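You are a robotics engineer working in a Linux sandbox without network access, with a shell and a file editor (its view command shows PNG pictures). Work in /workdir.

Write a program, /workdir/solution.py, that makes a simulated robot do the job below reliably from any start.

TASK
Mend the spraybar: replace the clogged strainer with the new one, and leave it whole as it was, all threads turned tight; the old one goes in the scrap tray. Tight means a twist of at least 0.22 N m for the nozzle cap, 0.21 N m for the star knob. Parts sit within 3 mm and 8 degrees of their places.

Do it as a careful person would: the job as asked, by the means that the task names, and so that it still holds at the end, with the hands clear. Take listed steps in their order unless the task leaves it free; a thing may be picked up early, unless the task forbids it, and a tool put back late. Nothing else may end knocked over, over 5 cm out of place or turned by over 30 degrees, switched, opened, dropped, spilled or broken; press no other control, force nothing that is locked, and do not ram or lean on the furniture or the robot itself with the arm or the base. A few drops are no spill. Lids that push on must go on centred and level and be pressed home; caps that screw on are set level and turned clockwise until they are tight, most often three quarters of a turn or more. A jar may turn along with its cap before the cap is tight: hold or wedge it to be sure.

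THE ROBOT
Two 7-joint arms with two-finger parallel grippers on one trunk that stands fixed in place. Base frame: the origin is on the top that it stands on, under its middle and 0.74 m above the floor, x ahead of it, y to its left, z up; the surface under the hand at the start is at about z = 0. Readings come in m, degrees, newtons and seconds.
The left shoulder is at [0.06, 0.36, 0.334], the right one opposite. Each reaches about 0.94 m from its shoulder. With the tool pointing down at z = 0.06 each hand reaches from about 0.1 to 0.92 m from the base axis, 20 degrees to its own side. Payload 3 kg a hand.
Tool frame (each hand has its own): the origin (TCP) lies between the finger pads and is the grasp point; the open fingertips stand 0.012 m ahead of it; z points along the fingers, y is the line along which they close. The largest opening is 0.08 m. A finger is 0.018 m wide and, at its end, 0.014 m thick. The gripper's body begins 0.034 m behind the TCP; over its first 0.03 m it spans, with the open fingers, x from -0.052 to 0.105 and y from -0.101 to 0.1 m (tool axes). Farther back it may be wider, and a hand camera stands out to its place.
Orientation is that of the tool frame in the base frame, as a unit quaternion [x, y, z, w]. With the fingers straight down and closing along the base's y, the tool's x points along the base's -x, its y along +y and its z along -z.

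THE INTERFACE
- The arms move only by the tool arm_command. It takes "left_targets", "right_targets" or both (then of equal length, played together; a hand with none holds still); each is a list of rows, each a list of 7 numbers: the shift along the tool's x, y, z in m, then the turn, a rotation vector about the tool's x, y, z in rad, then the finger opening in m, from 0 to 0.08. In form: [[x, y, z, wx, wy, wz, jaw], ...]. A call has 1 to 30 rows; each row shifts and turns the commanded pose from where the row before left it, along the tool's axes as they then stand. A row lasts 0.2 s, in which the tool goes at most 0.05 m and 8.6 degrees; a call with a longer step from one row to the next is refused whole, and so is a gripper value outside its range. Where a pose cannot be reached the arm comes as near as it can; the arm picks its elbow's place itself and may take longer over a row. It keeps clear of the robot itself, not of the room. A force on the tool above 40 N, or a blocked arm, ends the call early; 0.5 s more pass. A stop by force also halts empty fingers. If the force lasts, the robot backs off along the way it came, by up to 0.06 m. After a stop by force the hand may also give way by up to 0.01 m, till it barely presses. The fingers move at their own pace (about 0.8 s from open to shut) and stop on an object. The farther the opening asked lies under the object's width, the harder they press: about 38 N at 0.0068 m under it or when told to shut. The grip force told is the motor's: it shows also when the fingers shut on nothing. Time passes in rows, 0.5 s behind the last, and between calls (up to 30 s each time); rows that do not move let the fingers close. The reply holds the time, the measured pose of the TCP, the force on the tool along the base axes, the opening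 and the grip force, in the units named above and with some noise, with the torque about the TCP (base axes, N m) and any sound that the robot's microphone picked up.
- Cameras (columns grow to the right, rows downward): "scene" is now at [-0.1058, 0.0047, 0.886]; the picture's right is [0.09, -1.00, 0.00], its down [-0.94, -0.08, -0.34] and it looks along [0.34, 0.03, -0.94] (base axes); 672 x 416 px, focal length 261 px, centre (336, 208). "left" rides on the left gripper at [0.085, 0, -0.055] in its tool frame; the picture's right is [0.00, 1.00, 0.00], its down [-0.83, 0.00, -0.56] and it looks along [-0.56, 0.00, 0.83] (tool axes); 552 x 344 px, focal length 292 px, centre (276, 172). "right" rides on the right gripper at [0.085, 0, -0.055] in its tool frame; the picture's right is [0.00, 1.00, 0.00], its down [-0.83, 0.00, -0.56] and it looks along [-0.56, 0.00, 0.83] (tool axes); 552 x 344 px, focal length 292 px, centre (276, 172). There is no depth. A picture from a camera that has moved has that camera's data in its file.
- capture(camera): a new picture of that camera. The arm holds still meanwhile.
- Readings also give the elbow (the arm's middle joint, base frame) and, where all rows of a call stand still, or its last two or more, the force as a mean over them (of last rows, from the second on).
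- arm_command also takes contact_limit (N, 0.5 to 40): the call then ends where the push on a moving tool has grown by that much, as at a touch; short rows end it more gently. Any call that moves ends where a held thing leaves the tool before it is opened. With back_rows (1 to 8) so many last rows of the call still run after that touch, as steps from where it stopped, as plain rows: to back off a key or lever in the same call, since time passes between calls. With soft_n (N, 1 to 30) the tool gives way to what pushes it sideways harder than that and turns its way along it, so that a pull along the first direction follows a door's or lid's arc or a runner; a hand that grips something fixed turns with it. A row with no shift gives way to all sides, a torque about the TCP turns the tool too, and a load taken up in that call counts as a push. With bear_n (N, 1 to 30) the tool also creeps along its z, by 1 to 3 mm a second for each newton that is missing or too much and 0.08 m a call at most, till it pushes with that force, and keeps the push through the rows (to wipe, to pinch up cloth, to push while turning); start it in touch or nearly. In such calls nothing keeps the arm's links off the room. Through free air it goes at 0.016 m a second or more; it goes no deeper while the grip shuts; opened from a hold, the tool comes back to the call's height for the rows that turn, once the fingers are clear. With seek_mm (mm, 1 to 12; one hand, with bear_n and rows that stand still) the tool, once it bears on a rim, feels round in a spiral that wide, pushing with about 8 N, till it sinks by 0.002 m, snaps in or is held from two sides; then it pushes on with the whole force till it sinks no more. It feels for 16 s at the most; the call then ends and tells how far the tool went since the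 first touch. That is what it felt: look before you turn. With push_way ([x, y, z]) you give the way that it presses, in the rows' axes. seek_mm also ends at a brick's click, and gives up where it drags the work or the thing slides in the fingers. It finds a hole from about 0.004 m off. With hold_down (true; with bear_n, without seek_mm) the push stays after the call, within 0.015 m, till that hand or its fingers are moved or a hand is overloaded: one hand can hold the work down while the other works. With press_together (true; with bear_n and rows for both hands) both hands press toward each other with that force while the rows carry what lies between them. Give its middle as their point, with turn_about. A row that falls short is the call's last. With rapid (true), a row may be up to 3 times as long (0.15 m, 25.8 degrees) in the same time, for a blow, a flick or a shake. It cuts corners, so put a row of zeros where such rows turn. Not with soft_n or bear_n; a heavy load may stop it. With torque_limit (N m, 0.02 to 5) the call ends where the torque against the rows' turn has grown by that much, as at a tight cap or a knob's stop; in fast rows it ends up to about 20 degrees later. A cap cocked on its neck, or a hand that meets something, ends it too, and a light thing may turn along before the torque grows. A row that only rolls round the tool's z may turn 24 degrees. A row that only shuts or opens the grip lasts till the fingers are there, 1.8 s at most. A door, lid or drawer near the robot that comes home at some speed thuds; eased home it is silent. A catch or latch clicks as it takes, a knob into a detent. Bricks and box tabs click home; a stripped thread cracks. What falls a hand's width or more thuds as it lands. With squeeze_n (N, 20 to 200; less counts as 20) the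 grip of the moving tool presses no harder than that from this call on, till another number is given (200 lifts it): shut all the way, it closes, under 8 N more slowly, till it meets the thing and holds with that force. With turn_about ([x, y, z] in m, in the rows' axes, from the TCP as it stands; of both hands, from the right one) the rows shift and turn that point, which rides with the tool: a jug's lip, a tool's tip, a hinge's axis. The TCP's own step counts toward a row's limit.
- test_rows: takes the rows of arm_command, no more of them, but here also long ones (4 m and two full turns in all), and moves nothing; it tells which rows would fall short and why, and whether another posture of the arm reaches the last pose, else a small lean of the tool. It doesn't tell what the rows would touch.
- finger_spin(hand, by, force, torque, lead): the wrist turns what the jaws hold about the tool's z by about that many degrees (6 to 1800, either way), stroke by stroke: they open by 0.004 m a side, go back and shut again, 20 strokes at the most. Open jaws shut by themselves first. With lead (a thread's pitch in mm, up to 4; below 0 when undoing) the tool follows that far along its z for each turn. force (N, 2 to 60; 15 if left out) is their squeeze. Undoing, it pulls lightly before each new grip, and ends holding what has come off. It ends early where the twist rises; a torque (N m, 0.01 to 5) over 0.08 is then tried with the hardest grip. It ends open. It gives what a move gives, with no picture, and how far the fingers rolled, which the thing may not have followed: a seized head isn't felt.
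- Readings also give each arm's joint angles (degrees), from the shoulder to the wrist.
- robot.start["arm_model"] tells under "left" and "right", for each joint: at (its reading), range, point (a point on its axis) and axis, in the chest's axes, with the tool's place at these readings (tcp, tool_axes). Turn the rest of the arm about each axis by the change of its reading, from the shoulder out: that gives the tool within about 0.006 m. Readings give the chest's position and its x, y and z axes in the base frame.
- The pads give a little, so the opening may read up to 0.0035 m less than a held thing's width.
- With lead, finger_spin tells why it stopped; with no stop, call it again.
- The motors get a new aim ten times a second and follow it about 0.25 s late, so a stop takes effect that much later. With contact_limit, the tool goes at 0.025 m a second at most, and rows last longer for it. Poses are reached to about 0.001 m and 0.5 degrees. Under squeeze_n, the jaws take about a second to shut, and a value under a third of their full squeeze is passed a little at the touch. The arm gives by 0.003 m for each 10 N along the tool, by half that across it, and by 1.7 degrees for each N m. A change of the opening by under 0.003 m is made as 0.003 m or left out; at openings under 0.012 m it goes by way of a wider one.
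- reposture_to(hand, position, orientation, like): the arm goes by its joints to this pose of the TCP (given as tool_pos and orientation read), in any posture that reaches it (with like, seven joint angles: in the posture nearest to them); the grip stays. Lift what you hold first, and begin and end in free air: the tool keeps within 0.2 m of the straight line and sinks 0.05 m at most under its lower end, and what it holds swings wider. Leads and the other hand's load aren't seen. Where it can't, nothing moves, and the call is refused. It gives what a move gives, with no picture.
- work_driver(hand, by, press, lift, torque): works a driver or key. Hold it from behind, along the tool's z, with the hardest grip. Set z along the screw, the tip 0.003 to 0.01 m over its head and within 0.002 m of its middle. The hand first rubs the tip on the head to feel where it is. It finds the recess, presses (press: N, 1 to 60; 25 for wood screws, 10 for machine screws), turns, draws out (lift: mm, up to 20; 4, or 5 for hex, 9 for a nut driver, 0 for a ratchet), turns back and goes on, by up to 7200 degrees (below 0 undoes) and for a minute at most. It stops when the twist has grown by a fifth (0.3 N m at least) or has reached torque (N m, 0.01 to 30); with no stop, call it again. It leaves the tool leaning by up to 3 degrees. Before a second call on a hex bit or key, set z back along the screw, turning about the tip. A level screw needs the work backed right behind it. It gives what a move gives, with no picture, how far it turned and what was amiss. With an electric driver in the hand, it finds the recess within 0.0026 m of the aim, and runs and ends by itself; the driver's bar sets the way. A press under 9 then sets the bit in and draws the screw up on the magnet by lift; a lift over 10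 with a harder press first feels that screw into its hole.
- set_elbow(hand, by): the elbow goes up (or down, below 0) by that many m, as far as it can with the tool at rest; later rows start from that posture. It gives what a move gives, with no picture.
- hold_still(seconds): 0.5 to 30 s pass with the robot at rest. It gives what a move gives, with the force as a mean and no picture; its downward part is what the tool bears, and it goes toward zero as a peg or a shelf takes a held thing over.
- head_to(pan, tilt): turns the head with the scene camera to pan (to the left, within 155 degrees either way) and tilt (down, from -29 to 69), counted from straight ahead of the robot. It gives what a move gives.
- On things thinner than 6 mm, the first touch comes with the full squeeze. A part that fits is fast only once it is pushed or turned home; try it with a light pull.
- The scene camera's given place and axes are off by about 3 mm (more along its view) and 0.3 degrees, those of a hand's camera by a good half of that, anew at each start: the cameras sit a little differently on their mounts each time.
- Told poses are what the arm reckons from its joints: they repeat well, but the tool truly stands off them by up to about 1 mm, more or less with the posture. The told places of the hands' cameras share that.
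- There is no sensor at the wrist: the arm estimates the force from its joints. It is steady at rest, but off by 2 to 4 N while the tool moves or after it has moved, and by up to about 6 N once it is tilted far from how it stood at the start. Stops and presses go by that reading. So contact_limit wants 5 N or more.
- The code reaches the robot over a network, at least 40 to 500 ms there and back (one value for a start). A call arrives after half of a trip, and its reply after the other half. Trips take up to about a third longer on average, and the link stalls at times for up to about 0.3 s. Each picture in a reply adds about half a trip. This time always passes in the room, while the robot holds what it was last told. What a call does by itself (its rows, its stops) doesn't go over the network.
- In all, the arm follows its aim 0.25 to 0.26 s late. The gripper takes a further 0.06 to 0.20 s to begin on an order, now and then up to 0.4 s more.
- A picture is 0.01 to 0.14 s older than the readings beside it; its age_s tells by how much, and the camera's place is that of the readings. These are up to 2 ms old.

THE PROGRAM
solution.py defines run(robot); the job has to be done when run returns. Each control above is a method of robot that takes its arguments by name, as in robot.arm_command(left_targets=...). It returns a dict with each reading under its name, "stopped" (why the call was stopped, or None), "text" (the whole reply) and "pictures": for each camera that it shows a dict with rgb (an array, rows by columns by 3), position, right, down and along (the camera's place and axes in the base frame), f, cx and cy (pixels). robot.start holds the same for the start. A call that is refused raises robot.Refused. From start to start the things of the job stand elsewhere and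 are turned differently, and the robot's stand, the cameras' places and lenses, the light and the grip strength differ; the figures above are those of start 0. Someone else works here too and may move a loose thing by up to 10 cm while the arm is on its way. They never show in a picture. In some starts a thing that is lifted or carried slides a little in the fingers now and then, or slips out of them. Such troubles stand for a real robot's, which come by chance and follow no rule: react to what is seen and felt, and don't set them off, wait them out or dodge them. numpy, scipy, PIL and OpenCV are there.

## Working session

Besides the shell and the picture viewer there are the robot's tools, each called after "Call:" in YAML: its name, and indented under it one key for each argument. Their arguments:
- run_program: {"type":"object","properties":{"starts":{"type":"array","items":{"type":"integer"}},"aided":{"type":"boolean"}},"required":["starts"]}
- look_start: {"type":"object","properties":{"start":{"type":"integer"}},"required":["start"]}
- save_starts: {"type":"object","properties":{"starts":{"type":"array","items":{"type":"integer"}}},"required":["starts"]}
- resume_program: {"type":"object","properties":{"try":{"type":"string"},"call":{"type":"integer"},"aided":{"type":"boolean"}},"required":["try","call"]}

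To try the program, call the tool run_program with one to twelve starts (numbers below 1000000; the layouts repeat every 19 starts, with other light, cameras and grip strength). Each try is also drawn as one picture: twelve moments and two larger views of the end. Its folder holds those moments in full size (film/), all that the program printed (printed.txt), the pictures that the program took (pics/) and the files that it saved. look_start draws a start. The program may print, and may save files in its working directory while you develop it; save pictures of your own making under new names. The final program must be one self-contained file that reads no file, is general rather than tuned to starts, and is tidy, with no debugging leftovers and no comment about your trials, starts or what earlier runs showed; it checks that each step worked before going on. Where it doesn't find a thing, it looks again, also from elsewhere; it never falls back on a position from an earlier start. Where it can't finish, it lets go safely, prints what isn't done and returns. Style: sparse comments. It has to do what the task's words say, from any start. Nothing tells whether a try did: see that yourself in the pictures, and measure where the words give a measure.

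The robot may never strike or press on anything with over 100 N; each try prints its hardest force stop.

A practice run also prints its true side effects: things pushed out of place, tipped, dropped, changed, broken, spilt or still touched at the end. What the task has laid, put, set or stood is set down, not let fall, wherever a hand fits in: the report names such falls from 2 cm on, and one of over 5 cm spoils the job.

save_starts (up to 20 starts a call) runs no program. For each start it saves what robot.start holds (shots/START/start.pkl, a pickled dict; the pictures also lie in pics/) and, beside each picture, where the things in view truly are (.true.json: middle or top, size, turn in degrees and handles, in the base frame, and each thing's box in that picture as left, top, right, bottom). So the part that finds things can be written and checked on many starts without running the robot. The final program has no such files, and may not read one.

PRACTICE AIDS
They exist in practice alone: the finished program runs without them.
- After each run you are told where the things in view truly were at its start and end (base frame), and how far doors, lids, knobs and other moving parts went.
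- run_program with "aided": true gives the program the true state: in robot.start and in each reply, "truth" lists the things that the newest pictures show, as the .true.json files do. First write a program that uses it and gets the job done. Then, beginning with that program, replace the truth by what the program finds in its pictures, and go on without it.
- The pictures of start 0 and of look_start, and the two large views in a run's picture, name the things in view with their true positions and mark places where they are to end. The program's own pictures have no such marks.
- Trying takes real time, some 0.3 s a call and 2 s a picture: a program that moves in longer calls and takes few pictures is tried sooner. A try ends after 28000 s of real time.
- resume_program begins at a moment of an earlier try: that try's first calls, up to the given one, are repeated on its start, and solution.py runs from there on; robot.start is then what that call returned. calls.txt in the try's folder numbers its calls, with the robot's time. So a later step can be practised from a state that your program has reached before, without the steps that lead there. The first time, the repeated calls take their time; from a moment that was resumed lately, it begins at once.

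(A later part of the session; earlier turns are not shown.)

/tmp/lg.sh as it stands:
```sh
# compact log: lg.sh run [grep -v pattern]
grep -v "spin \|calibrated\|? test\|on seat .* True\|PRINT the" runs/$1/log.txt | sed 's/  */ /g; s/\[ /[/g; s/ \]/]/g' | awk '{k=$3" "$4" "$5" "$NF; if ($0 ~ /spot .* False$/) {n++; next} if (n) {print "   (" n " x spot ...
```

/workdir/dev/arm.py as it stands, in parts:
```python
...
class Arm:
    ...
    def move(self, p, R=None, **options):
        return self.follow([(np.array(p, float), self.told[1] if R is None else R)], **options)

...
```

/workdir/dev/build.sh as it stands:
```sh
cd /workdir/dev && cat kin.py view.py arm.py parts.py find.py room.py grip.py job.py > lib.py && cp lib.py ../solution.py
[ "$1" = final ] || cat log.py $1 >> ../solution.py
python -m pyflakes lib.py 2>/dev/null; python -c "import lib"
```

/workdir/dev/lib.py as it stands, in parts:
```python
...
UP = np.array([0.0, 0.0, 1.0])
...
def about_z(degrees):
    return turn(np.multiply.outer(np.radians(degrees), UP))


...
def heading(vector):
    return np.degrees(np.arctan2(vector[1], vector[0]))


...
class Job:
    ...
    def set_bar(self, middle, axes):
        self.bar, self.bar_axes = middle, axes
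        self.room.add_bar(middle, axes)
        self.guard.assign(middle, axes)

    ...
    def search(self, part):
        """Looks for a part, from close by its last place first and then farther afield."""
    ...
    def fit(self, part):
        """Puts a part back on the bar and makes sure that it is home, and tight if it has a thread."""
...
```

```bash
cd /workdir && export OMP_NUM_THREADS=1 && sh dev/build.sh x_guard.py && tail -8 solution.py && cat dev/find.py dev/room.py dev/grip.py
```

```text
    try: _run(_Robot(robot))
    except Exception as e: traceback.print_exc(file=_LOG); print('CRASH', repr(e))
    _log('cpu %.0f s' % (time.process_time() - t))
DROP = {3: 1.0}
_steps0 = _steps
def _steps(job):
    s = _steps0(job)
    return s[:4] + [s[10]]


DIRECTIONS = circle(1.0)[:, :2]
BLEED = -0.2


def fit_outline(view, patch, part, pose_of, start, spread):
    """Fits the pose's parameters so that the part's outline matches the patch; gives them and the misfit."""
    reach = patch @ DIRECTIONS.T
    usable = view.inside(patch[reach.argmax(0)])
    if usable.sum() < 12:
        return np.array(start), np.inf

    def misses(x):
        foot, axes = pose_of(x)
        model = (view.project(foot + part.outline @ axes.T) @ DIRECTIONS.T).max(0)
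        return np.r_[(model + BLEED - reach.max(0))[usable], (x - start) / spread]

    fit = least_squares(misses, start, loss='soft_l1', f_scale=0.7, x_scale=spread, max_nfev=30)
    size = np.ptp(reach, axis=0).mean()
    return fit.x, np.abs(fit.fun[:-len(start)]).mean() / (0.6 + 0.02 * size)


def resting_fits(view, patch, part, place, level):
    """(Misfit, foot, axes) for each way that the part may rest on that level near the place."""
    centre = part.outline[:, 2].mean()
    for slope in part.kind.slopes:
        lean = about_y(90 - slope)
        z = level + part.rise(lean)

        def pose_of(x):
            axes = about_z(x[2]) @ lean
            return np.array([x[0], x[1], z]) - axes[:, 2] * [1, 1, 0] * centre, axes
        for start in (0, 60, 120) if part.kind.length else (0,) if abs(slope) == 90 else range(0, 360, 60):
            x, misfit = fit_outline(view, patch, part, pose_of, [*place[:2], start], [0.1, 0.1, 400.0])
            yield misfit + 0.1 * (slope != 90), *pose_of(x)


def patch_fits(view, looks, within, solids, supports):
    """Resting fits for the patches of the part's colour and size that are near its last place and not on known solids."""
    span = np.linalg.norm(np.ptp(looks.outline, axis=0))
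    for patch in view.patches(looks.kind.colour):
        for support in (None, *supports):
            level = support.top if support else 0.0
            place = view.on_level((patch.min(0) + patch.max(0)) / 2, level + looks.outline[:, 2].mean())
            size = np.linalg.norm(np.ptp(patch, axis=0)) * ((place - view.at) @ view.axes[:, 2]) / view.f
            if (0.5 < size / span < 1.6 and (looks.foot is None or apart(place, looks.foot) < within)
                    and not (support and distance(place * [1, 1, 0], [support]))
                    and distance(np.linspace(view.at, place, 80), solids, 0.001).all()):
                yield from resting_fits(view, patch, looks, place, level)


def knob_agrees(view, foot, axes):
    """Whether the picture has a bright ring on the knob's top, or a plain hub, whichever end shows."""
    front = unit(view.at - foot) @ axes[:, 2]
    ring, rim = np.median(view.lookup(view.value, view.project(
        foot + np.array([circle(r, KNOB.height * (front > 0)) for r in (0.0062, 0.0105)]) @ axes.T)), axis=1)
    return abs(front) < 0.3 or (ring > 1.3 * rim) == (front > 0)


def coloured(view, part, foot, axes):
    """Whether the picture has the part's colour where the part would show."""
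    pixels = view.project(foot + np.linspace(part.outline.mean(0), part.outline, 8)[2:-1] @ axes.T)
    return view.lookup(np.float32(view.mask(part.kind.colour)), pixels)[view.inside(pixels)].sum() > 0.35 * view.inside(pixels).sum()


def find_resting(view, part, within, solids, supports):
    """(Misfit, foot, axes) of what looks most like the part, on the bench or on one of the supports."""
    kind, fits = part.kind, list(patch_fits(view, part, within, solids, supports))
    if kind is KNOB:
        fits = [fit for fit in fits if unit(view.at - fit[1]) @ fit[2][:, 2] > 0.3]
        fits += patch_fits(view, Part(part.name, KNOB_BODY, part.foot), within, solids, supports)
    if kind.rims and part.foot is not None:
        match, foot, axes = refine(view, part, part.foot, part.axes, np.eye(3), [0.004, 0.004, 0.001, 0])
        if match > 0.5 and view.inside(view.project(foot + part.outline @ axes.T)).mean() > 0.5:
            fits.append((0.55, foot, axes))
    agrees = partial(knob_agrees, view) if kind is KNOB else partial(coloured, view, part)
    fits = sorted((fit for fit in fits if fit[0] < 1.6 and (kind.length or agrees(*fit[1:]))), key=lambda fit: fit[0])[:8]
    if kind.rims:
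        fits = [(misfit + 0.6 - 1.2 * refine(view, part, foot, axes, np.eye(3), [0.001, 0.001, 0.001, 0], 2)[0], foot, axes)
                for misfit, foot, axes in fits]
    return min(fits, key=lambda fit: fit[0], default=(np.inf, None, None))


def patch_at(view, part, foot, axes, margin):
    """The largest patch of the part's colour within the margin round where it should show."""
    pixels = view.project(foot + part.outline @ axes.T)
    grow = view.f * margin / ((foot - view.at) @ view.axes[:, 2])
    window = np.zeros(view.hue.shape, np.uint8)
    corners = (pixels[:, None] + grow * DIRECTIONS).reshape(-1, 2).clip(-2000, 2000)
    cv2.fillConvexPoly(window, cv2.convexHull(corners.astype(np.int32)), 1)
    return max(view.patches(part.kind.colour, window > 0), key=len, default=None)


def find_level(view, part, foot, margin=0.008):
    """The foot of an upright part near the given one and at its height, and the misfit."""
    patch = patch_at(view, part, foot, np.eye(3), margin)
    if patch is None:
        return foot, np.inf
    x, misfit = fit_outline(view, patch, part, lambda x: (foot + [*x, 0], np.eye(3)), [0.0, 0.0], [0.1, 0.1])
    return foot + [*x, 0], misfit


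def find_bar(view):
    """(Count of brass spots that fit, middle, heading) for the row of knobs and tips."""
    spots = [view.on_level(p.mean(0), 0.104) for p in view.patches('gold', least=8) if len(p) < 70]
    marks = np.sort(np.r_[STUDS, NOZZLES])
    best = 0, None, None
    for a, b in permutations(spots, 2):
        along = unit(b - a)
        for first, second in combinations(marks, 2):
            if along[1] > 0 and second - first > 0.2 and abs(apart(a, b) - second + first) < 0.012:
                middle = (a + b) / 2 - along * (first + second) / 2
                miss = apart((middle + np.outer(marks, along))[:, None], np.array(spots)).min(1)
                count = np.maximum(0, 1 - (miss / 0.012) ** 2).sum()
                if count > best[0]:
                    best = count, middle * [1, 1, 0], heading(along)
    return best


def edge_match(view, feet, axes, edges, gap, signed=True, lowest_row=np.inf):
    """For each pose, the summed step across the edges (point, tangent) that are in view, and their count.

    Signed, it is the step in whiteness toward the edges' left; else any step in colour."""
    pixels, ahead = (view.project(feet[:, None] + e @ axes.transpose(0, 2, 1)) for e in (edges[0], edges[0] + 0.001 * edges[1]))
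    left = (ahead - pixels)[..., ::-1] * [1, -1]
    left *= gap / (np.linalg.norm(left, axis=-1, keepdims=True) + 1e-9)
    a, b = (view.lookup(view.white if signed else view.rgb, pixels + way * left) for way in (1, -1))
    if signed:
        step = (a - b) / (a + b + 0.05) / 0.1
    else:
        step = np.linalg.norm(a - b, axis=-1) / (np.linalg.norm(a + b, axis=-1) + 0.1) / 0.12
    seen = view.inside(pixels, gap) & ((pixels[..., 1] < lowest_row) | (np.abs(pixels[..., 0] - view.centre[0]) < 70))
    return (np.tanh(step) * seen).sum(1), seen.sum(1)


def climb(score, start, steps, reach, rounds):
    """Searches a grid of parameters for the best score, then ever finer ones round the best."""
    best, steps = np.array(start, float), np.array(steps, float)
    for level in range(rounds):
        grid = best + lattice(*[np.arange(-n, n + 1) for n in (np.minimum(reach, 2) if level else reach)]) * steps / 2 ** level
        scores = np.concatenate([score(chunk, level) for chunk in np.array_split(grid, len(grid) // 1500 + 1)])
        best = grid[scores.argmax()]
    return best, scores.max()


def line_edge(a, b, count):
    return np.linspace(a, b, count), np.tile(unit(np.subtract(b, a)), (count, 1))


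def ring_edge(radius, z, x=0.0, count=24):
    """Runs anticlockwise, or clockwise if the radius is below zero."""
    return circle(abs(radius), z, count) + (x, 0, 0), np.cross(UP, circle(np.sign(radius), 0, count))


def joined(edges):
    return tuple(np.vstack(column) for column in zip(*edges))


LEAFLET_SLOPE = np.array([0.0, -0.134, 0.265])
LEAFLET_EDGES = joined([line_edge((0.205, 0, 0), (-0.205, 0, 0), 24),
                        line_edge((-0.21, 0, 0), 0.45 * LEAFLET_SLOPE + (-0.21, 0, 0), 9),
                        line_edge(0.45 * LEAFLET_SLOPE + (0.21, 0, 0), (0.21, 0, 0), 9)])
# By whether the guard lies upside down, with its holes at the bottom.
GUARD_EDGES = {overturned: joined(
    [line_edge((0.2 * s, 0.025 * s, GUARD.height), (-0.2 * s, 0.025 * s, GUARD.height), 60) for s in (-1, 1)]
    + [line_edge((0.206 * s, -0.02 * s, web), (0.206 * s, 0.02 * s, web), 10) for s in (-1, 1)]
    + [ring_edge(-r, web - 0.001, x) for xs, r in ((NOZZLES, 0.0095), (STUDS, 0.0065)) for x in xs])
    for overturned, web in ((False, GUARD.height), (True, 0.002))}


def rims_in_sight(view, part, foot, axes):
    kind = part.kind
    if kind is GUARD:
        return GUARD_EDGES[part.overturned]
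    points, tangents = joined([ring_edge(r, z) for z, r in kind.rims + kind.faces])
    sight = (view.at - foot) @ axes - points
    seen = (points * sight)[:, :2].sum(1) > 0
    seen[24 * len(kind.rims):] = False
    seen |= (points[:, 2] > 0.8 * kind.height) == (sight[:, 2] > 0)
    return points[seen], tangents[seen]


def refine(view, part, foot, axes, frame, leeway, rounds=3):
    """(Share of its edges that show, foot, axes) for a thing near the given pose.

    It may be off by the leeway: along the frame's three axes, and in degrees about the frame's y."""
    edges, middle = rims_in_sight(view, part, foot, axes), foot + axes[:, 2] * part.kind.height / 2
    steps = np.array([0.0008, 0.0008, 0.0008, 1.0 if part.kind is GUARD else 3.0])

    def poses(x):
        swing = turn(np.radians(x[:, 3:]) * frame[:, 1])
        return middle + swing @ (foot - middle) + x[:, :3] @ frame.T, swing @ axes

    def score(x, level):
        total, count = edge_match(view, *poses(x), edges, 1.2 if level else 1.8, signed=False)
        return total / (count + 3) - 0.06 * ((x / (np.array(leeway) + 1e-9)) ** 2).sum(1)
    x, match = climb(score, np.zeros(4), steps, np.ceil(leeway / steps), rounds)
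    return match, *(v[0] for v in poses(x[None]))


def flat_poses(x):
    return x * [1, 1, 0], about_z(x[:, 2])


def find_leaflet(views, middle, axes):
    """Pose of the standing leaflet's lower edge behind the bar, or None."""
    def score(x, level):
        return sum(edge_match(view, *flat_poses(x), LEAFLET_EDGES, max(1.5, 6 / 2 ** level), lowest_row=240)[0]
                   for view in views)
    start = middle - 0.2 * axes[:, 1]
    x, match = climb(score, [*start[:2], heading(axes[:, 0])], [0.016, 0.016, 4.0], (11, 16, 9), 4)
    return (x * [1, 1, 0], about_z(x[2])) if match > 20 else None


def guard_match(views, edges, feet, axes, gap):
    total, count = np.sum([edge_match(view, feet, axes, edges, gap, lowest_row=240) for view in views], 0)
    return total / (count + 20)


def find_guard(view, edges, foot, axes, within):
    """(Share of its edges that show, foot, axes) of the guard, shifted and turned in its own plane."""
    scale = np.linalg.norm(foot - view.at) / view.f
    step = max(within / 14, 1.5 * scale)

    def poses(x):
        return foot + (x * [1, 1, 0]) @ axes.T, axes @ about_z(x[:, 2])
    x, match = climb(lambda x, level: guard_match([view], edges, *poses(x), max(1.5, 0.8 * step / scale / 2 ** level)),
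                     np.zeros(3), [step, step, np.degrees(step / 0.15)], (int(within / step) + 1,) * 3, 5)
    return match, *(v[0] for v in poses(x[None]))


def gauge_guard(views, edges, foot, axes):
    """The same for a guard that may rest on other things; the first picture shows it as if it lay flat at the given pose."""
    def poses(x):
        along, heights, aside, roll = x[:, :1], x[:, 1:3], x[:, 3:5], x[:, 5]
        ends = foot + np.stack([along + [-0.15, 0.15], aside, 0 * aside + GUARD.height], -1) @ axes.T
        ends += (views[0].at - ends) * (heights / (views[0].at[2] - GUARD.height))[..., None]
        run = (ends[:, 1] - ends[:, 0]).T
        turned = about_z(heading(run)) @ about_y(-heading([np.hypot(*run[:2]), run[2]])) @ about_x(roll)
        return ends.mean(1) - GUARD.height * turned[..., 2], turned
    sparse = [column[::3] for column in edges]
    x, _ = climb(lambda x, level: guard_match(views, sparse, *poses(x), 6.0 / 2 ** level), [0, 0.06, 0.06, 0, 0, 0],
                 [0.01, 0.015, 0.015, 0.007, 0.007, 0], (22, 4, 4, 2, 2, 0), 2)
    x, match = climb(lambda x, level: guard_match(views, edges, *poses(x), max(1.5, 4.0 / 2 ** level)), x,
                     [0.003, 0.005, 0.005, 0.002, 0.002, 8.0], (1, 2, 2, 1, 1, 3), 4)
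    return match, *(v[0] for v in poses(x[None]))


# Points on the gripper's body, its connector, the camera with its strut, and the wrist, in the tool's frame.
ACROSS, BACK = np.linspace(-0.102, 0.102, 22), [-0.049, -0.065, -0.08, -0.095]
HAND = np.vstack([lattice(np.linspace(-0.016, 0.016, 4), ACROSS, [-0.034]),
                  lattice([-0.0235, 0.0235], ACROSS, BACK),
                  lattice([-0.01, 0.01], ACROSS[[0, -1]], BACK),
                  lattice([-0.033, -0.044, -0.054], np.linspace(-0.02, 0.02, 5), BACK),
                  lattice([-0.03, 0.03, 0.04, 0.049], [0.0], [-0.041]),
                  lattice([0.082, 0.093, 0.105], [-0.012, 0, 0.012], [-0.049]),
                  lattice(np.linspace(0.035, 0.112, 7), np.linspace(-0.02, 0.02, 4), [-0.066, -0.09]),
                  lattice([-0.025, 0.025], [-0.09], [-0.11, -0.15]),
                  *(circle(0.048, z, 12) for z in np.linspace(-0.1, -0.292, 7))])
DETOURS = np.array([[0.1, 0, 0], [0, -0.1, 0], [0, 0.1, 0], [-0.1, 0, 0], [0.1, -0.15, 0], [0.1, 0.15, 0], [0.22, 0, 0]])


def fingers(opening):
    """Points on the fingers, for one opening or for many."""
    one = np.vstack([lattice([-0.009, 0, 0.009], [0.0, 0.014], [0.012, 0.0, -0.012]),
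                     lattice([-0.0105, 0.0105], [0.026], [-0.028])])
    one = one + np.multiply.outer(opening, [[0.0, 0.5, 0.0]])
    return np.concatenate([one, one * [1, -1, 1]], -2)


def near(points, prisms, within):
    """For each prism: the points that come that near its footprint, and their level distances from it."""
    x, y, z = np.float32(points.T).copy()
    for prism in prisms:
        axes = prism.axes[:2, :2]
        extent = np.abs(axes) @ prism.half + prism.radius + within
        which = np.flatnonzero(z < prism.top + within)
        for values, middle, half in zip((y, x), prism.middle[1::-1], extent[::-1]):
            which = which[np.abs(values[which] - middle) < half]
        out = np.maximum(np.abs((points[which, :2] - prism.middle[:2]) @ axes) - prism.half, 0)
        yield prism, which, np.maximum(np.hypot(*out.T) - prism.radius, 0)


def distance(points, prisms, beyond=0.1):
    """From each point to the nearest prism, up to `beyond`."""
    flat = points.reshape(-1, 3)
    nearest = np.full(len(flat), beyond)
    for prism, which, gap in near(flat, prisms, beyond):
        z = flat[which, 2]
        nearest[which] = np.minimum(nearest[which], np.hypot(gap, z - z.clip(prism.bottom, prism.top)))
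    return nearest.reshape(points.shape[:-1])


def clearance(p, R, points, prisms):
    """Of points in the tool's frame, at each pose."""
    points = np.broadcast_to(points, (len(p), *points.shape[-2:]))
    chunks = np.array_split(np.arange(len(p)), len(p) // 1000 + 1)
    return np.concatenate([distance(p[k, None] + points[k] @ R[k].transpose(0, 2, 1), prisms, 0.025).min(1) for k in chunks])


class Room:
    """Everything that the arms have to keep clear of."""

    def __init__(self, arms):
        self.things = {'mast': [Prism(np.zeros(3), 0.14, half=(0.058, 0.048)), Prism(np.zeros(3), 1.0, radius=0.033)]}
        self.shoulders = {}
        for arm in arms:
            hub, parked = arm.chain.shoulder, about_z(-arm.chain.side * PARKED_JOINTS[0])
            self.things[arm.name] = [Prism(hub, 0.16, radius=0.101), Prism(hub, 0.4, radius=0.073)]
            self.shoulders[arm] = Prism(hub, 0.41, parked, (0, 0.075), 0.072, bottom=0.255)
        self.parts = []

    def add_bar(self, origin, axes, opened=None):
        """The bar's frame has x along it, toward the left, and y toward the robot."""
        def prism(x, y, top, half=(0, 0), radius=0.0, bottom=0.0):
            return Prism(origin + axes @ [x, y, 0], top, axes, half, radius, bottom)
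        self.things['bar'] = [prism(-0.015, 0, 0.049, (0.228, 0.0127))] + [each for x in STUDS for each in (
            prism(x, 0, 0.05, (0.0125, 0.0345)), prism(x, 0, 0.056, (0, 0.024), 0.007), prism(x, 0, 0.106, radius=0.0065))]
        self.things['necks'] = [prism(x, 0, 0.075, radius=0.0145) for x in NOZZLES]
        self.things['nozzles'] = [prism(x, 0, top, radius=radius) for x in NOZZLES if x != opened
                                  for top, radius in ((0.09, 0.017), (0.102, 0.007))]
        # Behind the bar: stock at the back of the bench, the wall, and the shelf with its brackets.
        self.things['back'] = [prism(0, -1 - front, top, (2, 1), bottom=bottom) for front, bottom, top in (
            (0.36, 0.0, 0.21), (0.52, 0.0, 2.0), (0.32, 0.66, 2.0), (0.42, 0.57, 2.0))]

    def add_leaflet(self, foot, axes):
        steps = np.linspace(0, 1, 12, endpoint=False)
        self.things['leaflet'] = [Prism(foot + axes[:, 1] * (s * LEAFLET_SLOPE[1] - 0.2) / 2, (s + steps[1]) * LEAFLET_SLOPE[2],
                                        axes, (0.213, (0.2 + s * LEAFLET_SLOPE[1]) / 2)) for s in steps]

    def prisms(self, arm=None, without=()):
        prisms = [prism for name, group in self.things.items() if name not in without for prism in group]
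        prisms += [prism for other, prism in self.shoulders.items() if other is not arm]
        return prisms + [prism for part in self.parts if part.foot is not None and part not in without for prism in part.solids()]

    def strain(self, arm, p, R, q=None, margin=5.0):
        """A cost for the arm's posture at each pose, infinite where the arm can't go."""
        chain = arm.chain
        q, good = chain.inverse(p, R, q, margin)
        joints, axes = chain.forward(q)[2:]
        links = np.concatenate([np.linspace(joints[:, 3], joints[:, 5], 8),
                                [joints[:, 5] + side * axes[:, 5] for side in (-0.015, 0.015)]])
        good &= distance(links, self.prisms(arm, [arm.name]), 0.07).min(0) > 0.062
        good &= links[..., 2].min(0) > 0.08
        slack = np.minimum(q - chain.low, chain.high - q)
        cost = np.maximum(0, 18 - slack).sum(1) / 26 + (np.abs(q[:, 4]) + np.abs(q[:, 2])) / 200
        return np.where(good, cost, np.inf)

    @staticmethod
    def overpass(p, R, points, prisms, floor):
        """Heights for a track of poses that pass over everything, no higher than need be; or None."""
        ends = clearance(p[[0, -1]], R[[0, -1]], points, prisms) - 0.0005
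        need = np.minimum(ends[0] + 0.15 * apart(p, p[0]), ends[1] + 0.15 * apart(p, p[-1])).clip(0.001, 0.016)
        placed = p[:, None] * [1, 1, 0] + points @ R.transpose(0, 2, 1)
        flat = placed.reshape(-1, 3)
        z = floor - placed[..., 2].min(1)
        if floor > 0.03:
            z = np.maximum(z, p[[0, -1], 2].min())
        for prism, which, gap in near(flat, [prism for prism in prisms if not prism.bottom], 0.016):
            which = which[gap < need[which // len(points)]]
            np.maximum.at(z, which // len(points), prism.top + need[which // len(points)] - flat[which, 2])
        z[[0, -1]] = p[[0, -1], 2]
        z = maximum_filter1d(z, 3)
        steps = np.arange(len(z))
        z = (z - 0.025 * np.abs(steps[:, None] - steps)).max(1)
        overhangs = [prism for prism in prisms if prism.bottom]
        clear = distance(placed + z[:, None, None] * UP, overhangs, 0.02).min(1) >= need
        return z if z.max() < 0.37 and clear.all() else None

    def ways(self, arm, p1, R1, points, prisms, floor):
        """Ways to the pose, direct or by a place where there is room to turn; the low and short ones first."""
        q1, p0 = arm.chain.inverse(p1, R1)[0][0], arm.told[0]
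        low = max(p0[2], p1[2], 0.16) + 0.02
        detours = [*((p0 + p1) / 2 + DETOURS), *(p0 + DETOURS[:4]), *(p1 + DETOURS[:4])]
        for vias, ceiling in (([None], low), ([None, *detours], np.inf)):
            tracks = []
            for via in vias:
                p, R, seeds = arm.sweep(p1, R1, q1, via)
                z = self.overpass(p, R, points, prisms, floor)
                if z is not None and z.max() < ceiling:
                    tracks.append((z.max() + len(z) / 2000, np.c_[p[:, :2], z], R, seeds))
            for _, p, R, seeds in sorted(tracks, key=lambda track: track[0]):
                if np.isfinite(self.strain(arm, p, R, seeds, margin=1.0)[1:]).all():
                    yield [*zip(p, R), (p1, R1)]


YAWS = np.arange(0.0, 360.0, 15.0)
PAD = lattice([-0.009, 0.009], [-0.5, 0.5], [-0.009, 0.012])
ROLLS = (0, -12, 12, -24, 24)
LEANS = lattice(np.arange(-45, 61, 0.25), ROLLS)
LEANING = facing(0, LEANS[:, 0]) @ about_x(LEANS[:, 1])
TIPS_BELOW, HAND_BELOW = (-(LEANING[:, 2] @ points.T).min(1) for points in (fingers(0.02), HAND))


class Hold(NamedTuple):
    """A part's foot and axes in the tool's frame."""
    foot: np.ndarray
    axes: np.ndarray

    @property
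    def lean(self):
        return np.degrees(np.arccos(np.clip(-self.axes[2, 2], -1, 1)))


def clamped(part, foot, axes, p, R):
    """The hold once the jaws have centred the part between them."""
    foot, axes = R.T @ (foot - p), R.T @ axes
    height = part.kind.height / 2 if abs(axes[1, 2]) > 0.7 else np.mean(part.kind.band)
    return Hold(foot - (foot + height * axes[:, 2]) * [0, 1, 0], axes)


def grips(part, tight):
    """Poses of the tool for gripping the part, the opening to come with, and a cost for each.

    The tight ones, for cramped places, are also skewed, off centre, shallow or from end to end."""
    kind, axis = part.kind, part.axes[:, 2]
    base = heading(part.axes[:, 0] if part.standing else axis)
    tilts = (0, -8, 8, -15, 15) if part.mounted else (0, -8, 8, -15, 15, -21, 25, -27, 35, 45)
    if kind.length:
        options = lattice([0, 180], [0], [0], *((np.linspace(-0.15, 0.15, 61), (0.008, 0.012)) if tight else ([0], [0.008])))
    elif tight:
        options = lattice(np.arange(0, 360, 5), (*tilts, -35, 53, 60), ROLLS, (0, -0.006, 0.006), (0.005, 0.009))
    else:
        options = lattice(YAWS if part.standing else [0, 180], tilts, [0], [0], [0.008 if part.standing else 0.004])
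    yaw, tilt, roll, offset, depth = options.T
    R = part.axes @ facing(yaw) if kind.length else facing(base + yaw, tilt) @ about_x(roll)
    skew = np.abs(R[:, :, 1] @ axis)
    endwise = (skew > 0.93) & (roll == 0)
    width = np.where(endwise, kind.height, kind.width)
    p = part.foot + np.where(endwise, kind.height / 2, kind.grip - 0.008)[:, None] * axis
    p = p - R[:, :, 2] * depth[:, None] - R[:, :, 0] * offset[:, None]

    pads = PAD * np.stack([np.ones(len(p)), width, np.ones(len(p))], 1)[:, None] @ R.transpose(0, 2, 1)
    if axis[2] > -0.9:
        p += np.outer(np.maximum(0, kind.lowest - ((p - part.foot)[:, None] + pads).dot(axis).min(1)) * ~endwise, axis)
    jaw = width + (0.007 if tight else 0.012) + 0.016 * np.where(endwise, np.sqrt(1 - skew.clip(0, 1) ** 2), skew)
    floor = part.foot[2] - part.rise(part.axes) + 0.002
    p[:, 2] = np.maximum(p[:, 2], floor - (fingers(jaw) @ R[:, 2, :, None]).min((1, 2)))

    cost = 1.6 * np.abs(np.sin(np.radians(tilt))) + np.abs(roll) / 12 + 4 * np.where(endwise, 1, skew)
    if kind.length:
        return p, R, jaw, cost + 30 * np.abs(offset) + 500 * (depth - 0.008)
    bite = np.where(endwise, 1.0, bitten(part, p, R))
    good = (endwise | (skew < 0.43)) & (bite > 0.3)
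    return p[good], R[good], jaw[good], (cost + 3 * (1 - bite) + 100 * np.abs(offset))[good]


def bitten(part, p, R):
    """The share of the part's band that the worse placed of the two pads covers."""
    axis = part.axes[:, 2]
    across = R[:, :, 1] - np.outer(R[:, :, 1] @ axis, axis)
    band = part.foot + np.outer(np.linspace(*part.kind.band, 12), axis)
    shares = []
    for side in (-0.5, 0.5):
        x, _, z = ((band + (side * part.kind.width * across - p)[:, None]) @ R).transpose(2, 0, 1)
        shares.append(((np.abs(x) < 0.0075) & (np.abs(z - 0.001) < 0.0107)).mean(1))
    return np.minimum(*shares)


def touches(part):
    """Poses and openings of the tool that have the lowest fingertip on the part's top, and a cost for each."""
    yaw, tilt, roll, jaw, side = lattice(np.arange(0, 360, 5), (0, -12, 12, -24, 24, 40), ROLLS, (0, 0.025, 0.05, 0.08), (-1, 1)).T
    R, points = facing(yaw, tilt) @ about_x(roll), fingers(jaw)
    heights = (points * R[:, None, 2]).sum(2)
    lowest = (heights < heights.min(1, keepdims=True) + 0.0005) & (points[..., 1] * side[:, None] >= 0)
    good = lowest.any(1)
    touch = (points * lowest[..., None]).sum(1)[good] / lowest[good].sum(1, keepdims=True)
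    p = np.r_[part.middle[:2], part.prism().top] - (R[good] @ touch[..., None])[..., 0]
    return p, R[good], jaw[good], (np.abs(tilt) / 30 + np.abs(roll) / 15)[good]


def rests(part, hold, level):
    """(Cost, tool axes at no yaw, height of the TCP) for each way to put a part so held down on that level."""
    axes = LEANING @ hold.axes
    slopes = np.degrees(np.arcsin(axes[:, 2, 2].clip(-1, 1)))
    z = level + part.rise(axes) - LEANING[:, 2] @ hold.foot
    gap = np.maximum(0, np.maximum(level + TIPS_BELOW, 0.005 + HAND_BELOW) - z)
    for slope in part.kind.slopes if level <= TRAY_FLOOR else (90,):
        miss = np.abs(slopes - slope) / part.kind.steady
        cost = 2.6 * miss + (90 - slope) / 6 + 700 * gap + np.abs(LEANS) @ [1 / 50, 1 / 12]
        cost[(miss > 1) | (gap > 0.006)] = np.inf
        k = cost.argmin()
        if np.isfinite(cost[k]):
            yield cost[k], LEANING[k], z[k] + gap[k]
```

Call:
run_program:
  starts: [9,17]
  aided: true

```text
start 9: the program ran to its end; ended at 924 s after 260 calls; force stops 0; side effects: none; picture: runs/035_start9/film.png
truly, at the start (base frame, m): brass tip middle [0.26, 0.235, 0.09], turned -90.0 degrees; brass tip middle [0.26, 0.145, 0.09], turned -90.0 degrees; brass tip middle [0.26, 0.055, 0.09], turned -90.0 degrees; brass tip middle [0.26, -0.035, 0.09], turned -90.0 degrees; nozzle guard middle [0.26, 0.1, 0.089], turned -90.0 degrees; nozzle cap middle [0.26, 0.235, 0.075], turned -90.0 degrees; nozzle cap middle [0.26, 0.145, 0.075], turned -90.0 degrees; nozzle cap middle [0.26, 0.055, 0.075], turned -90.0 degrees; nozzle cap middle [0.26, -0.035, 0.075], turned -90.0 degrees; star knob middle [0.26, 0.288, 0.105], turned -90.0 degrees; star knob middle [0.26,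 -0.088, 0.105], turned -90.0 degrees; leaflet middle [0.566, 0.099, 0.133], turned -107.0 degrees; strainer block middle [0.25, 0.39, 0.015], turned -90.0 degrees; penetrating oil can middle [0.69, -0.45, 0.099], turned -96.0 degrees
truly, at the end (base frame, m): brass tip middle [0.26, 0.235, 0.09], turned -90.0 degrees; new strainer middle [0.317, 0.233, 0.017], turned 122.0 degrees; brass tip middle [0.26, 0.145, 0.09], turned -90.0 degrees; brass tip middle [0.26, 0.055, 0.09], turned -90.0 degrees; brass tip middle [0.26, -0.035, 0.09], turned -90.0 degrees; nozzle guard middle [0.365, -0.107, 0.056], turned -61.0 degrees; nozzle cap middle [0.26, 0.235, 0.075], turned -90.0 degrees; nozzle cap middle [0.26, 0.145, 0.075], turned -90.0 degrees; nozzle cap middle [0.26, 0.055, 0.075], turned -90.0 degrees; nozzle cap middle [0.26, -0.035, 0.075], turned -89.0 degrees; star knob middle [0.38, 0.341, 0.009], turned -17.0 degrees; star knob middle [0.14, -0.079, 0.009], turned -50.0 degrees; scrap tray top [0.26, -0.235, 0.004], turned -90.0 degrees; leaflet middle [0.566, 0.099, 0.133], turned -107.0 degrees; strainer block middle [0.25, 0.39, 0.015], turned -90.0 degrees
the guard slipped out
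Stopped: the guard was not found. Not done: take off the guard; fit the guard

start 17: the program ran to its end; ended at 858 s after 242 calls; force stops 0; side effects: none; picture: runs/035_start17/film.png
truly, at the start (base frame, m): new strainer middle [0.362, 0.009, 0.017], turned -93.0 degrees; brass tip middle [0.31, 0.095, 0.09], turned -90.0 degrees; brass tip middle [0.31, 0.005, 0.09], turned -90.0 degrees; brass tip middle [0.31, -0.085, 0.09], turned -90.0 degrees; nozzle guard middle [0.31, 0.05, 0.089], turned -90.0 degrees; star knob middle [0.31, 0.238, 0.105], turned -90.0 degrees; star knob middle [0.31, -0.138, 0.105], turned -90.0 degrees; scrap tray top [0.31, -0.285, 0.004], turned -90.0 degrees; leaflet middle [0.544, -0.046, 0.133], turned -80.0 degrees; scrap tray middle [0.31, -0.285, 0.014], turned -90.0 degrees; penetrating oil can middle [0.74, -0.5, 0.099], turned -96.0 degrees; strainer block middle [0.3, 0.34, 0.015], turned -90.0 degrees
truly, at the end (base frame, m): new strainer middle [0.352, -0.005, 0.009], turned -105.0 degrees; brass tip middle [0.31, 0.005, 0.09], turned -90.0 degrees; brass tip middle [0.31, -0.085, 0.09], turned -90.0 degrees; nozzle guard middle [0.358, -0.042, 0.038], turned -96.0 degrees; nozzle cap middle [0.31, 0.005, 0.075], turned -90.0 degrees; nozzle cap middle [0.31, -0.085, 0.075], turned -90.0 degrees; scrap tray top [0.31, -0.285, 0.004], turned -90.0 degrees; leaflet middle [0.544, -0.046, 0.133], turned -80.0 degrees
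the guard slipped out
Stopped: the guard was not found. Not done: take off the guard; fit the guard
```

```bash
cd /workdir && sh /tmp/lg.sh 035_start9 170 | tail -32; echo; sh /tmp/lg.sh 035_start17 170 | tail -30
```

```text
[168 627] gauge 3 [0.383 -0.103 0.] -> 0.48 [0.37 -0.105 0.063] [0.177 -0.337 0.925] err [-3.8 0.6 -13.7] lean 22/35
[168 627] spot_guard False
[177 656] gauge 3 [0.254 0.086 0.] -> 0.70 [0.361 -0.108 0.051] [0.179 0.521 0.834] err [-0.2 0.2 -1.2] lean 33/35
[177 656] gauge 3 [0.254 0.086 0.] -> 0.50 [0.369 -0.105 0.06] [0.184 -0.12 0.976] err [-4. -0.2 -10.9] lean 13/35
[177 656] spot_guard False
[188 692] gauge 3 [0.485 0.064 0.] -> 0.17 [0.523 0.197 0.037] [0.339 0.337 0.878] err [-159.9 -300.9 12.5] lean 29/35
[188 692] gauge 3 [0.485 0.064 0.] -> 0.16 [0.552 0.254 0.03] [-0.087 0.104 0.991] err [-188. -361.6 18.6] lean 8/35
[188 692] spot_guard False
[197 721] gauge 3 [0.417 -0.203 0.] -> 0.60 [0.361 -0.108 0.052] [0.178 0.416 0.892] err [0.8 0.6 -1.8] lean 27/35
[197 721] gauge 3 [0.417 -0.203 0.] -> 0.52 [0.371 -0.106 0.062] [0.174 -0.353 0.919] err [-4.2 0.8 -12.5] lean 23/35
[197 721] spot_guard False
[206 750] gauge 3 [0.425 -0.199 0.] -> 0.56 [0.361 -0.108 0.052] [0.174 0.477 0.861] err [0.8 -0.1 -2.] lean 31/35
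[206 750] gauge 3 [0.425 -0.199 0.] -> 0.49 [0.368 -0.105 0.057] [0.168 -0.12 0.979] err [-2.7 -1. -8.3] lean 12/35
[206 750] spot_guard False
[210 771] spot_guard False
[219 787] gauge 3 [0.311 -0.044 0.] -> 0.76 [0.361 -0.108 0.051] [0.176 0.522 0.835] err [-0.2 -0.4 -0.9] lean 33/35
[219 787] gauge 3 [0.311 -0.044 0.] -> 0.46 [0.368 -0.106 0.059] [0.175 -0.052 0.983] err [-2.8 -0. -9.6] lean 10/35
[219 787] spot_guard False
[228 816] gauge 3 [0.425 -0.172 0.] -> 0.65 [0.361 -0.107 0.05] [0.171 0.493 0.853] err [-0. -0.3 0.2] lean 31/35
[228 816] gauge 3 [0.425 -0.172 0.] -> 0.44 [0.369 -0.105 0.06] [0.172 -0.222 0.96] err [-2.9 -0.1 -11.] lean 16/35
[228 816] spot_guard False
[239 853] gauge 2 [0.637 0.335 0.] -> 0.26 [0.434 0.2 0.087] [-0.176 0.086 0.981] err [-70.5 -307.4 -37.4] lean 11/35
[239 853] gauge 2 [0.637 0.335 0.] -> 0.26 [0.557 0.27 0.024] [-0.02 0.225 0.974] err [-193.8 -376.1 24.8] lean 13/35
[239 853] spot_guard False
[248 878] gauge 3 [0.385 -0.139 0.] -> 0.68 [0.361 -0.109 0.052] [0.172 0.507 0.844] err [-0.1 1.5 -1.5] lean 32/35
[248 878] gauge 3 [0.385 -0.139 0.] -> 0.43 [0.368 -0.107 0.057] [0.18 -0.154 0.972] err [-2.2 1.5 -7.8] lean 14/35
[248 878] spot_guard False
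[257 904] gauge 3 [0.366 -0.127 0.] -> 0.64 [0.361 -0.109 0.052] [0.175 0.507 0.844] err [-0.2 1.3 -1.8] lean 32/35
[257 904] gauge 3 [0.366 -0.127 0.] -> 0.43 [0.368 -0.108 0.057] [0.172 -0.238 0.956] err [-2.4 2.7 -8.2] lean 17/35
[257 904] spot_guard False
[257 904] PRINT Stopped: the guard was not found. Not done: take off the guard; fit the guard
[260 924] cpu 159 s

[160 602] gauge 3 [0.357 -0.024 0.] -> 0.42 [0.361 -0.041 0.039] [-0.067 0.104 0.992] err [-3.7 -0.9 -7.5] lean 7/48
[160 602] spot_guard False
[169 631] gauge 3 [0.37 0.165 0.] -> 0.62 [0.356 -0.043 0.03] [-0.073 0.357 0.931] err [-0.2 0.7 1.5] lean 21/48
[169 631] gauge 3 [0.37 0.165 0.] -> 0.52 [0.361 -0.043 0.039] [-0.076 0.07 0.995] err [-3.8 0.7 -8.1] lean 6/48
[169 631] spot_guard False
[179 661] gauge 3 [0.496 -0.167 0.] -> 0.26 [0.477 -0.063 0.002] [0.033 -0.358 0.933] err [-117.1 21.4 29.3] lean 21/48
[179 661] gauge 3 [0.496 -0.167 0.] -> 0.19 [0.479 -0.084 0.008] [0.115 -0.155 0.981] err [-120.2 43.1 22.7] lean 11/48
[179 661] spot_guard False
[194 715] gauge 3 [0.372 0.125 0.] -> 0.45 [0.352 -0.056 0.016] [-0.105 0.069 0.992] err [5.4 13.4 14.7] lean 7/48
[194 715] gauge 3 [0.372 0.125 0.] -> 0.46 [0.351 -0.059 0.022] [-0.105 0.138 0.985] err [5.9 16. 8.7] lean 10/48
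[194 715] spot_guard False
[203 741] gauge 3 [0.368 0.059 0.] -> 0.43 [0.353 -0.067 0.] [0.066 0.422 0.904] err [1.8 25.2 31.6] lean 25/48
[203 741] gauge 3 [0.368 0.059 0.] -> 0.30 [0.356 -0.093 0.002] [0.166 0.12 0.979] err [1.1 52.3 29.] lean 12/48
[203 741] spot_guard False
[212 769] gauge 3 [0.376 0.205 0.] -> 0.18 [0.359 0.038 0.011] [-0.058 0.122 0.991] err [-2.2 -80.7 19.7] lean 8/48
[212 769] gauge 3 [0.376 0.205 0.] -> 0.25 [0.367 0.035 0.03] [-0.061 0.139 0.988] err [-10. -77.5 0.9] lean 9/48
[212 769] spot_guard False
[221 792] gauge 3 [0.373 0.121 0.] -> 0.69 [0.351 -0.042 0.034] [-0.073 0.543 0.836] err [3.2 0.3 -1.4] lean 33/48
[221 792] gauge 3 [0.373 0.121 0.] -> 0.51 [0.358 -0.043 0.039] [-0.067 0.07 0.995] err [-0.3 0.9 -7.5] lean 6/48
[221 792] spot_guard False
[230 819] gauge 3 [0.339 -0.111 0.] -> 0.49 [0.36 -0.041 0.036] [-0.068 0.156 0.985] err [-3. -1.3 -5.] lean 10/48
[230 819] gauge 3 [0.339 -0.111 0.] -> 0.52 [0.364 -0.043 0.046] [-0.074 0.087 0.993] err [-6.2 1.1 -15.] lean 7/48
[230 819] spot_guard False
[233 835] spot_guard False
[236 841] spot_guard False
[239 846] gauge 1 [0.652 -0.077 0.] -> 0.30 [0.599 -0.099 0.105] [0.376 -0.531 0.759] err [-237. 54.5 -72.2] lean 41/48
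[239 846] gauge 1 [0.652 -0.077 0.] -> 0.27 [0.567 -0.11 0.118] [0.142 0.273 0.951] err [-208.6 70.2 -87.2] lean 18/48
[239 846] spot_guard False
[239 846] PRINT Stopped: the guard was not found. Not done: take off the guard; fit the guard
[242 858] cpu 147 s
```

```bash
cd /workdir && ls runs/035_start9/ | head -80 | tr '\n' ' '; echo; sh /tmp/lg.sh 035_start9 170 | sed -n 1,40p; cat /tmp/m.py
```

```text
calls.txt film film.png log.txt pics printed.txt s006_survey.pkl s008_survey.pkl s013_survey.pkl s015_survey.pkl s021_calibrate.pkl s025_calibrate.pkl s028_calibrate.pkl s031_calibrate.pkl s057_look_at_hold.pkl s066_set_down.pkl s076_calibrate.pkl s079_calibrate.pkl s082_calibrate.pkl s085_calibrate.pkl s112_look_at_hold.pkl s121_set_down.pkl s144_view_of.pkl s147_view_of.pkl s150_view_of.pkl s153_view_of.pkl s156_view_of.pkl s159_view_of.pkl s162_view_of.pkl s165_view_of.pkl s168_view_of.pkl s171_view_of.pkl s174_view_of.pkl s177_view_of.pkl s181_view_of.pkl s185_view_of.pkl s188_view_of.pkl s191_view_of.pkl s194_view_of.pkl s197_view_of.pkl s200_view_of.pkl s203_view_of.pkl s206_view_of.pkl s210_view_of.pkl s213_view_of.pkl s216_view_of.pkl s219_view_of.pkl s222_view_of.pkl s225_view_of.pkl s228_view_of.pkl s231_view_of.pkl s239_view_of.pkl s242_view_of.pkl s245_view_of.pkl s248_view_of.pkl s251_view_of.pkl s254_view_of.pkl s257_view_of.pkl solution.py step0.st step1.st step2.st step3.st 
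[0 0] == STEP 0 find the spraybar
[16 31] spot tray True [0.262 -0.234 0.] 
[16 31] spot block True [0.252 0.389 0.] 
[16 31] spot new strainer True [0.321 0.234 0.] 
[16 31] == STEP 1 take off the right knob
[57 260] hold right knob l [0.14 -0.08 0.031] yaw 10 tilt 0 roll 0 op 0.0310 dz -0.6 err [0.5 1. -0.6] lean 0/1
[66 272] spot right knob True [0.14 -0.081 0.] err [0.3 1.5 0.] lean 0/0
[66 272] == STEP 2 take off the left knob
[112 522] hold left knob r [0.38 0.341 0.033] yaw -129 tilt 0 roll -0 op 0.0307 dz -0.4 err [0.2 0.3 -0.] lean 1/0
[121 533] spot left knob True [0.381 0.341 0.] err [-0.8 0.3 0.] lean 0/0
[121 533] == STEP 3 take off the guard
[123 539] hover guard ('r [0.262 0.098 0.133] yaw 90 tilt -0 roll 0', 'jaw 0.062', '', '')
[140 550] DROPPED guard [0.3538 -0.1098 0.1328]
[150 575] gauge 3 [0.331 -0.067 0.] -> 0.52 [0.32 -0.03 0.065] [0.166 0.493 0.854] err [41.5 -78. -14.5] lean 31/35
[150 575] gauge 3 [0.331 -0.067 0.] -> 0.46 [0.371 -0.105 0.061] [0.18 0.034 0.983] err [-6.7 -1.2 -12.4] lean 11/35
[150 575] spot_guard False
[159 600] gauge 3 [0.332 0.093 0.] -> 0.36 [0.325 -0.031 0.089] [0.589 -0.329 0.738] err [39.9 -71.4 -37.8] lean 42/35
[159 600] gauge 3 [0.332 0.093 0.] -> 0.21 [0.328 -0.04 0.096] [0.397 0. 0.918] err [35.5 -64.5 -46.6] lean 23/35
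[159 600] spot_guard False
[168 627] gauge 3 [0.383 -0.103 0.] -> 0.58 [0.361 -0.107 0.048] [0.174 0.304 0.937] err [1.6 -0.1 1.1] lean 21/35
[168 627] gauge 3 [0.383 -0.103 0.] -> 0.48 [0.37 -0.105 0.063] [0.177 -0.337 0.925] err [-3.8 0.6 -13.7] lean 22/35
[168 627] spot_guard False
[177 656] gauge 3 [0.254 0.086 0.] -> 0.70 [0.361 -0.108 0.051] [0.179 0.521 0.834] err [-0.2 0.2 -1.2] lean 33/35
[177 656] gauge 3 [0.254 0.086 0.] -> 0.50 [0.369 -0.105 0.06] [0.184 -0.12 0.976] err [-4. -0.2 -10.9] lean 13/35
[177 656] spot_guard False
[188 692] gauge 3 [0.485 0.064 0.] -> 0.17 [0.523 0.197 0.037] [0.339 0.337 0.878] err [-159.9 -300.9 12.5] lean 29/35
[188 692] gauge 3 [0.485 0.064 0.] -> 0.16 [0.552 0.254 0.03] [-0.087 0.104 0.991] err [-188. -361.6 18.6] lean 8/35
[188 692] spot_guard False
[197 721] gauge 3 [0.417 -0.203 0.] -> 0.60 [0.361 -0.108 0.052] [0.178 0.416 0.892] err [0.8 0.6 -1.8] lean 27/35
[197 721] gauge 3 [0.417 -0.203 0.] -> 0.52 [0.371 -0.106 0.062] [0.174 -0.353 0.919] err [-4.2 0.8 -12.5] lean 23/35
[197 721] spot_guard False
[206 750] gauge 3 [0.425 -0.199 0.] -> 0.56 [0.361 -0.108 0.052] [0.174 0.477 0.861] err [0.8 -0.1 -2.] lean 31/35
[206 750] gauge 3 [0.425 -0.199 0.] -> 0.49 [0.368 -0.105 0.057] [0.168 -0.12 0.979] err [-2.7 -1. -8.3] lean 12/35
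[206 750] spot_guard False
[210 771] spot_guard False
[219 787] gauge 3 [0.311 -0.044 0.] -> 0.76 [0.361 -0.108 0.051] [0.176 0.522 0.835] err [-0.2 -0.4 -0.9] lean 33/35
[219 787] gauge 3 [0.311 -0.044 0.] -> 0.46 [0.368 -0.106 0.059] [0.175 -0.052 0.983] err [-2.8 -0. -9.6] lean 10/35
[219 787] spot_guard False
[228 816] gauge 3 [0.425 -0.172 0.] -> 0.65 [0.361 -0.107 0.05] [0.171 0.493 0.853] err [-0. -0.3 0.2] lean 31/35
[228 816] gauge 3 [0.425 -0.172 0.] -> 0.44 [0.369 -0.105 0.06] [0.172 -0.222 0.96] err [-2.9 -0.1 -11.] lean 16/35
import sys,pickle,glob,numpy as np,cv2
from PIL import Image
# usage: m.py out cols scale pkl...
out,cols,scale=sys.argv[1],int(sys.argv[2]),float(sys.argv[3])
ims=[]
for f in sys.argv[4:]:
    r=pickle.load(open(f,'rb')); pic=list(r['pictures'].values())[0]
    im=np.ascontiguousarray(pic['rgb']); im=cv2.resize(im,None,fx=scale,fy=scale,interpolation=cv2.INTER_AREA if scale<1 else cv2.INTER_CUBIC)
    cv2.putText(im,f.split('/')[-1][:-4],(3,14),0,.45,(255,0,255),1); ims.append(im)
while len(ims)%cols: ims.append(ims[0]*0)
Image.fromarray(np.vstack([np.hstack(ims[i:i+cols]) for i in range(0,len(ims),cols)])).save(out)
```

```bash
cd /workdir && python /tmp/m.py /tmp/a.png 3 0.8 runs/035_start9/s{171,174,177,213,216,219}_view_of.pkl runs/035_start17/s{215,218,221}_view_of.pkl
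```

```text
(no output)
```

View /tmp/a.png

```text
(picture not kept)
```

```bash
cd /workdir; for r in 034_start9 034_start17 034_start1; do echo == $r; sh /tmp/lg.sh $r 150 | sed -n '/STEP 3/,$p' | head -24; done; ls runs | grep 034
```

```text
== 034_start9
[120 530] == STEP 3 take off the guard
[122 537] hover guard ('r [0.261 0.1 0.134] yaw 90 tilt 0 roll -0', 'jaw 0.062', '', '')
[139 547] DROPPED guard [0.354 -0.1111 0.1347]
[149 572] gauge 3 [0.403 -0.083 0.] -> 0.89 [0.401 -0.079 0.016] [0.002 0. -1.] err [-0.6 0.4 -1.6] lean 180/180
[149 572] PRINT Stopped: the guard lies upside down. Not done: take off the guard; fit the guard; take off the guard; fit the guard; take off the guar
[152 589] cpu 21 s
== 034_start17
[121 516] == STEP 3 take off the guard
[123 522] hover guard ('r [0.31 0.048 0.134] yaw 90 tilt -0 roll -0', 'jaw 0.062', '', '')
[136 529] DROPPED guard [0.3108 -0.0506 0.1388]
[146 549] gauge 3 [0.399 -0.066 0.] -> 0.93 [0.399 -0.058 0.016] [-0.002 0.017 -1.] err [-0.7 1.1 -1.6] lean 179/180
[146 549] PRINT Stopped: the guard lies upside down. Not done: take off the guard; fit the guard; take off the guard; fit the guard; take off the guar
[149 567] cpu 21 s
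== 034_start1
[124 513] == STEP 3 take off the guard
[126 519] hover guard ('r [0.309 0.099 0.133] yaw 90 tilt 0 roll -0', 'jaw 0.062', '', '')
[142 528] DROPPED guard [0.2955 -0.1309 0.138]
[157 562] gauge 3 [0.178 -0.192 0.] -> 0.90 [0.178 -0.191 0.036] [-0.083 0.087 -0.993] err [-0.2 -1.1 -2.6] lean 173/172
[157 562] PRINT Stopped: the guard lies upside down. Not done: take off the guard; fit the guard; take off the guard; fit the guard; take off the guar
[160 580] cpu 21 s
034_start1
034_start12
034_start14
034_start17
034_start3
034_start4
034_start7
034_start9
```

```bash
cd /workdir && export OMP_NUM_THREADS=1 && cat > dev/x_res.py <<'EOF'
RESUME = ('034_start9', 3)
def PLAN(job, steps):
    def go():
        right, left = (knob.seat * [1, 1, 0] for knob in job.knobs)
        job.set_bar((left + right) / 2, about_z(heading(left - right)))
        job.arm = job.arms[0]; job.guard.finder = job.arm
        job.guard.foot, job.guard.mounted = np.array([0.354, -0.111, 0.0]), False
        job.arm.move(job.arm.p + 0.03 * UP, jaw=0.08)
        job.search(job.guard)
        job.fit(job.guard)
    return [('refit', go)]
EOF
sh dev/build.sh x_res.py; sed -n 136,142p runs/034_start9/calls.txt | cut -c1-160
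```

```text
136 550.3 s test_rows
137 550.7 s test_rows
138 555.6 s arm_command
139 557.2 s arm_command
140 558.3 s arm_command
141 558.7 s test_rows
142 561.1 s arm_command
```

Call:
resume_program:
  try: "034_start9"
  call: 139
  aided: true

```text
start 9: the program ran to its end; ended at 765 s after 117 calls; force stops 0; side effects: none; picture: runs/036_start9/film.png
truly, at the start (base frame, m): brass tip middle [0.26, 0.235, 0.09], turned -90.0 degrees; brass tip middle [0.26, 0.145, 0.09], turned -90.0 degrees; brass tip middle [0.26, 0.055, 0.09], turned -90.0 degrees; brass tip middle [0.26, -0.035, 0.09], turned -90.0 degrees; nozzle guard middle [0.26, 0.1, 0.089], turned -90.0 degrees; nozzle cap middle [0.26, 0.235, 0.075], turned -90.0 degrees; nozzle cap middle [0.26, 0.145, 0.075], turned -90.0 degrees; nozzle cap middle [0.26, 0.055, 0.075], turned -90.0 degrees; nozzle cap middle [0.26, -0.035, 0.075], turned -90.0 degrees; star knob middle [0.26, 0.288, 0.105], turned -90.0 degrees; star knob middle [0.26, -0.088, 0.105], turned -90.0 degrees; leaflet middle [0.566, 0.099, 0.133], turned -107.0 degrees; strainer block middle [0.25, 0.39, 0.015], turned -90.0 degrees; penetrating oil can middle [0.69, -0.45, 0.099], turned -96.0 degrees
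truly, at the end (base frame, m): brass tip middle [0.26, 0.235, 0.09], turned -90.0 degrees; brass tip middle [0.26, 0.145, 0.09], turned -90.0 degrees; brass tip middle [0.26, 0.055, 0.09], turned -90.0 degrees; brass tip middle [0.26, -0.035, 0.09], turned -90.0 degrees; nozzle guard middle [0.26, 0.1, 0.089], turned -90.0 degrees; nozzle cap middle [0.26, 0.235, 0.075], turned -90.0 degrees; nozzle cap middle [0.26, 0.145, 0.075], turned -90.0 degrees; nozzle cap middle [0.26, 0.055, 0.075], turned -90.0 degrees; nozzle cap middle [0.26, -0.035, 0.075], turned -90.0 degrees; star knob middle [0.139, -0.08, 0.009], turned -52.0 degrees; leaflet middle [0.586, 0.112, 0.133], turned -104.0 degrees; strainer block middle [0.25, 0.39, 0.015], turned -90.0 degrees
```

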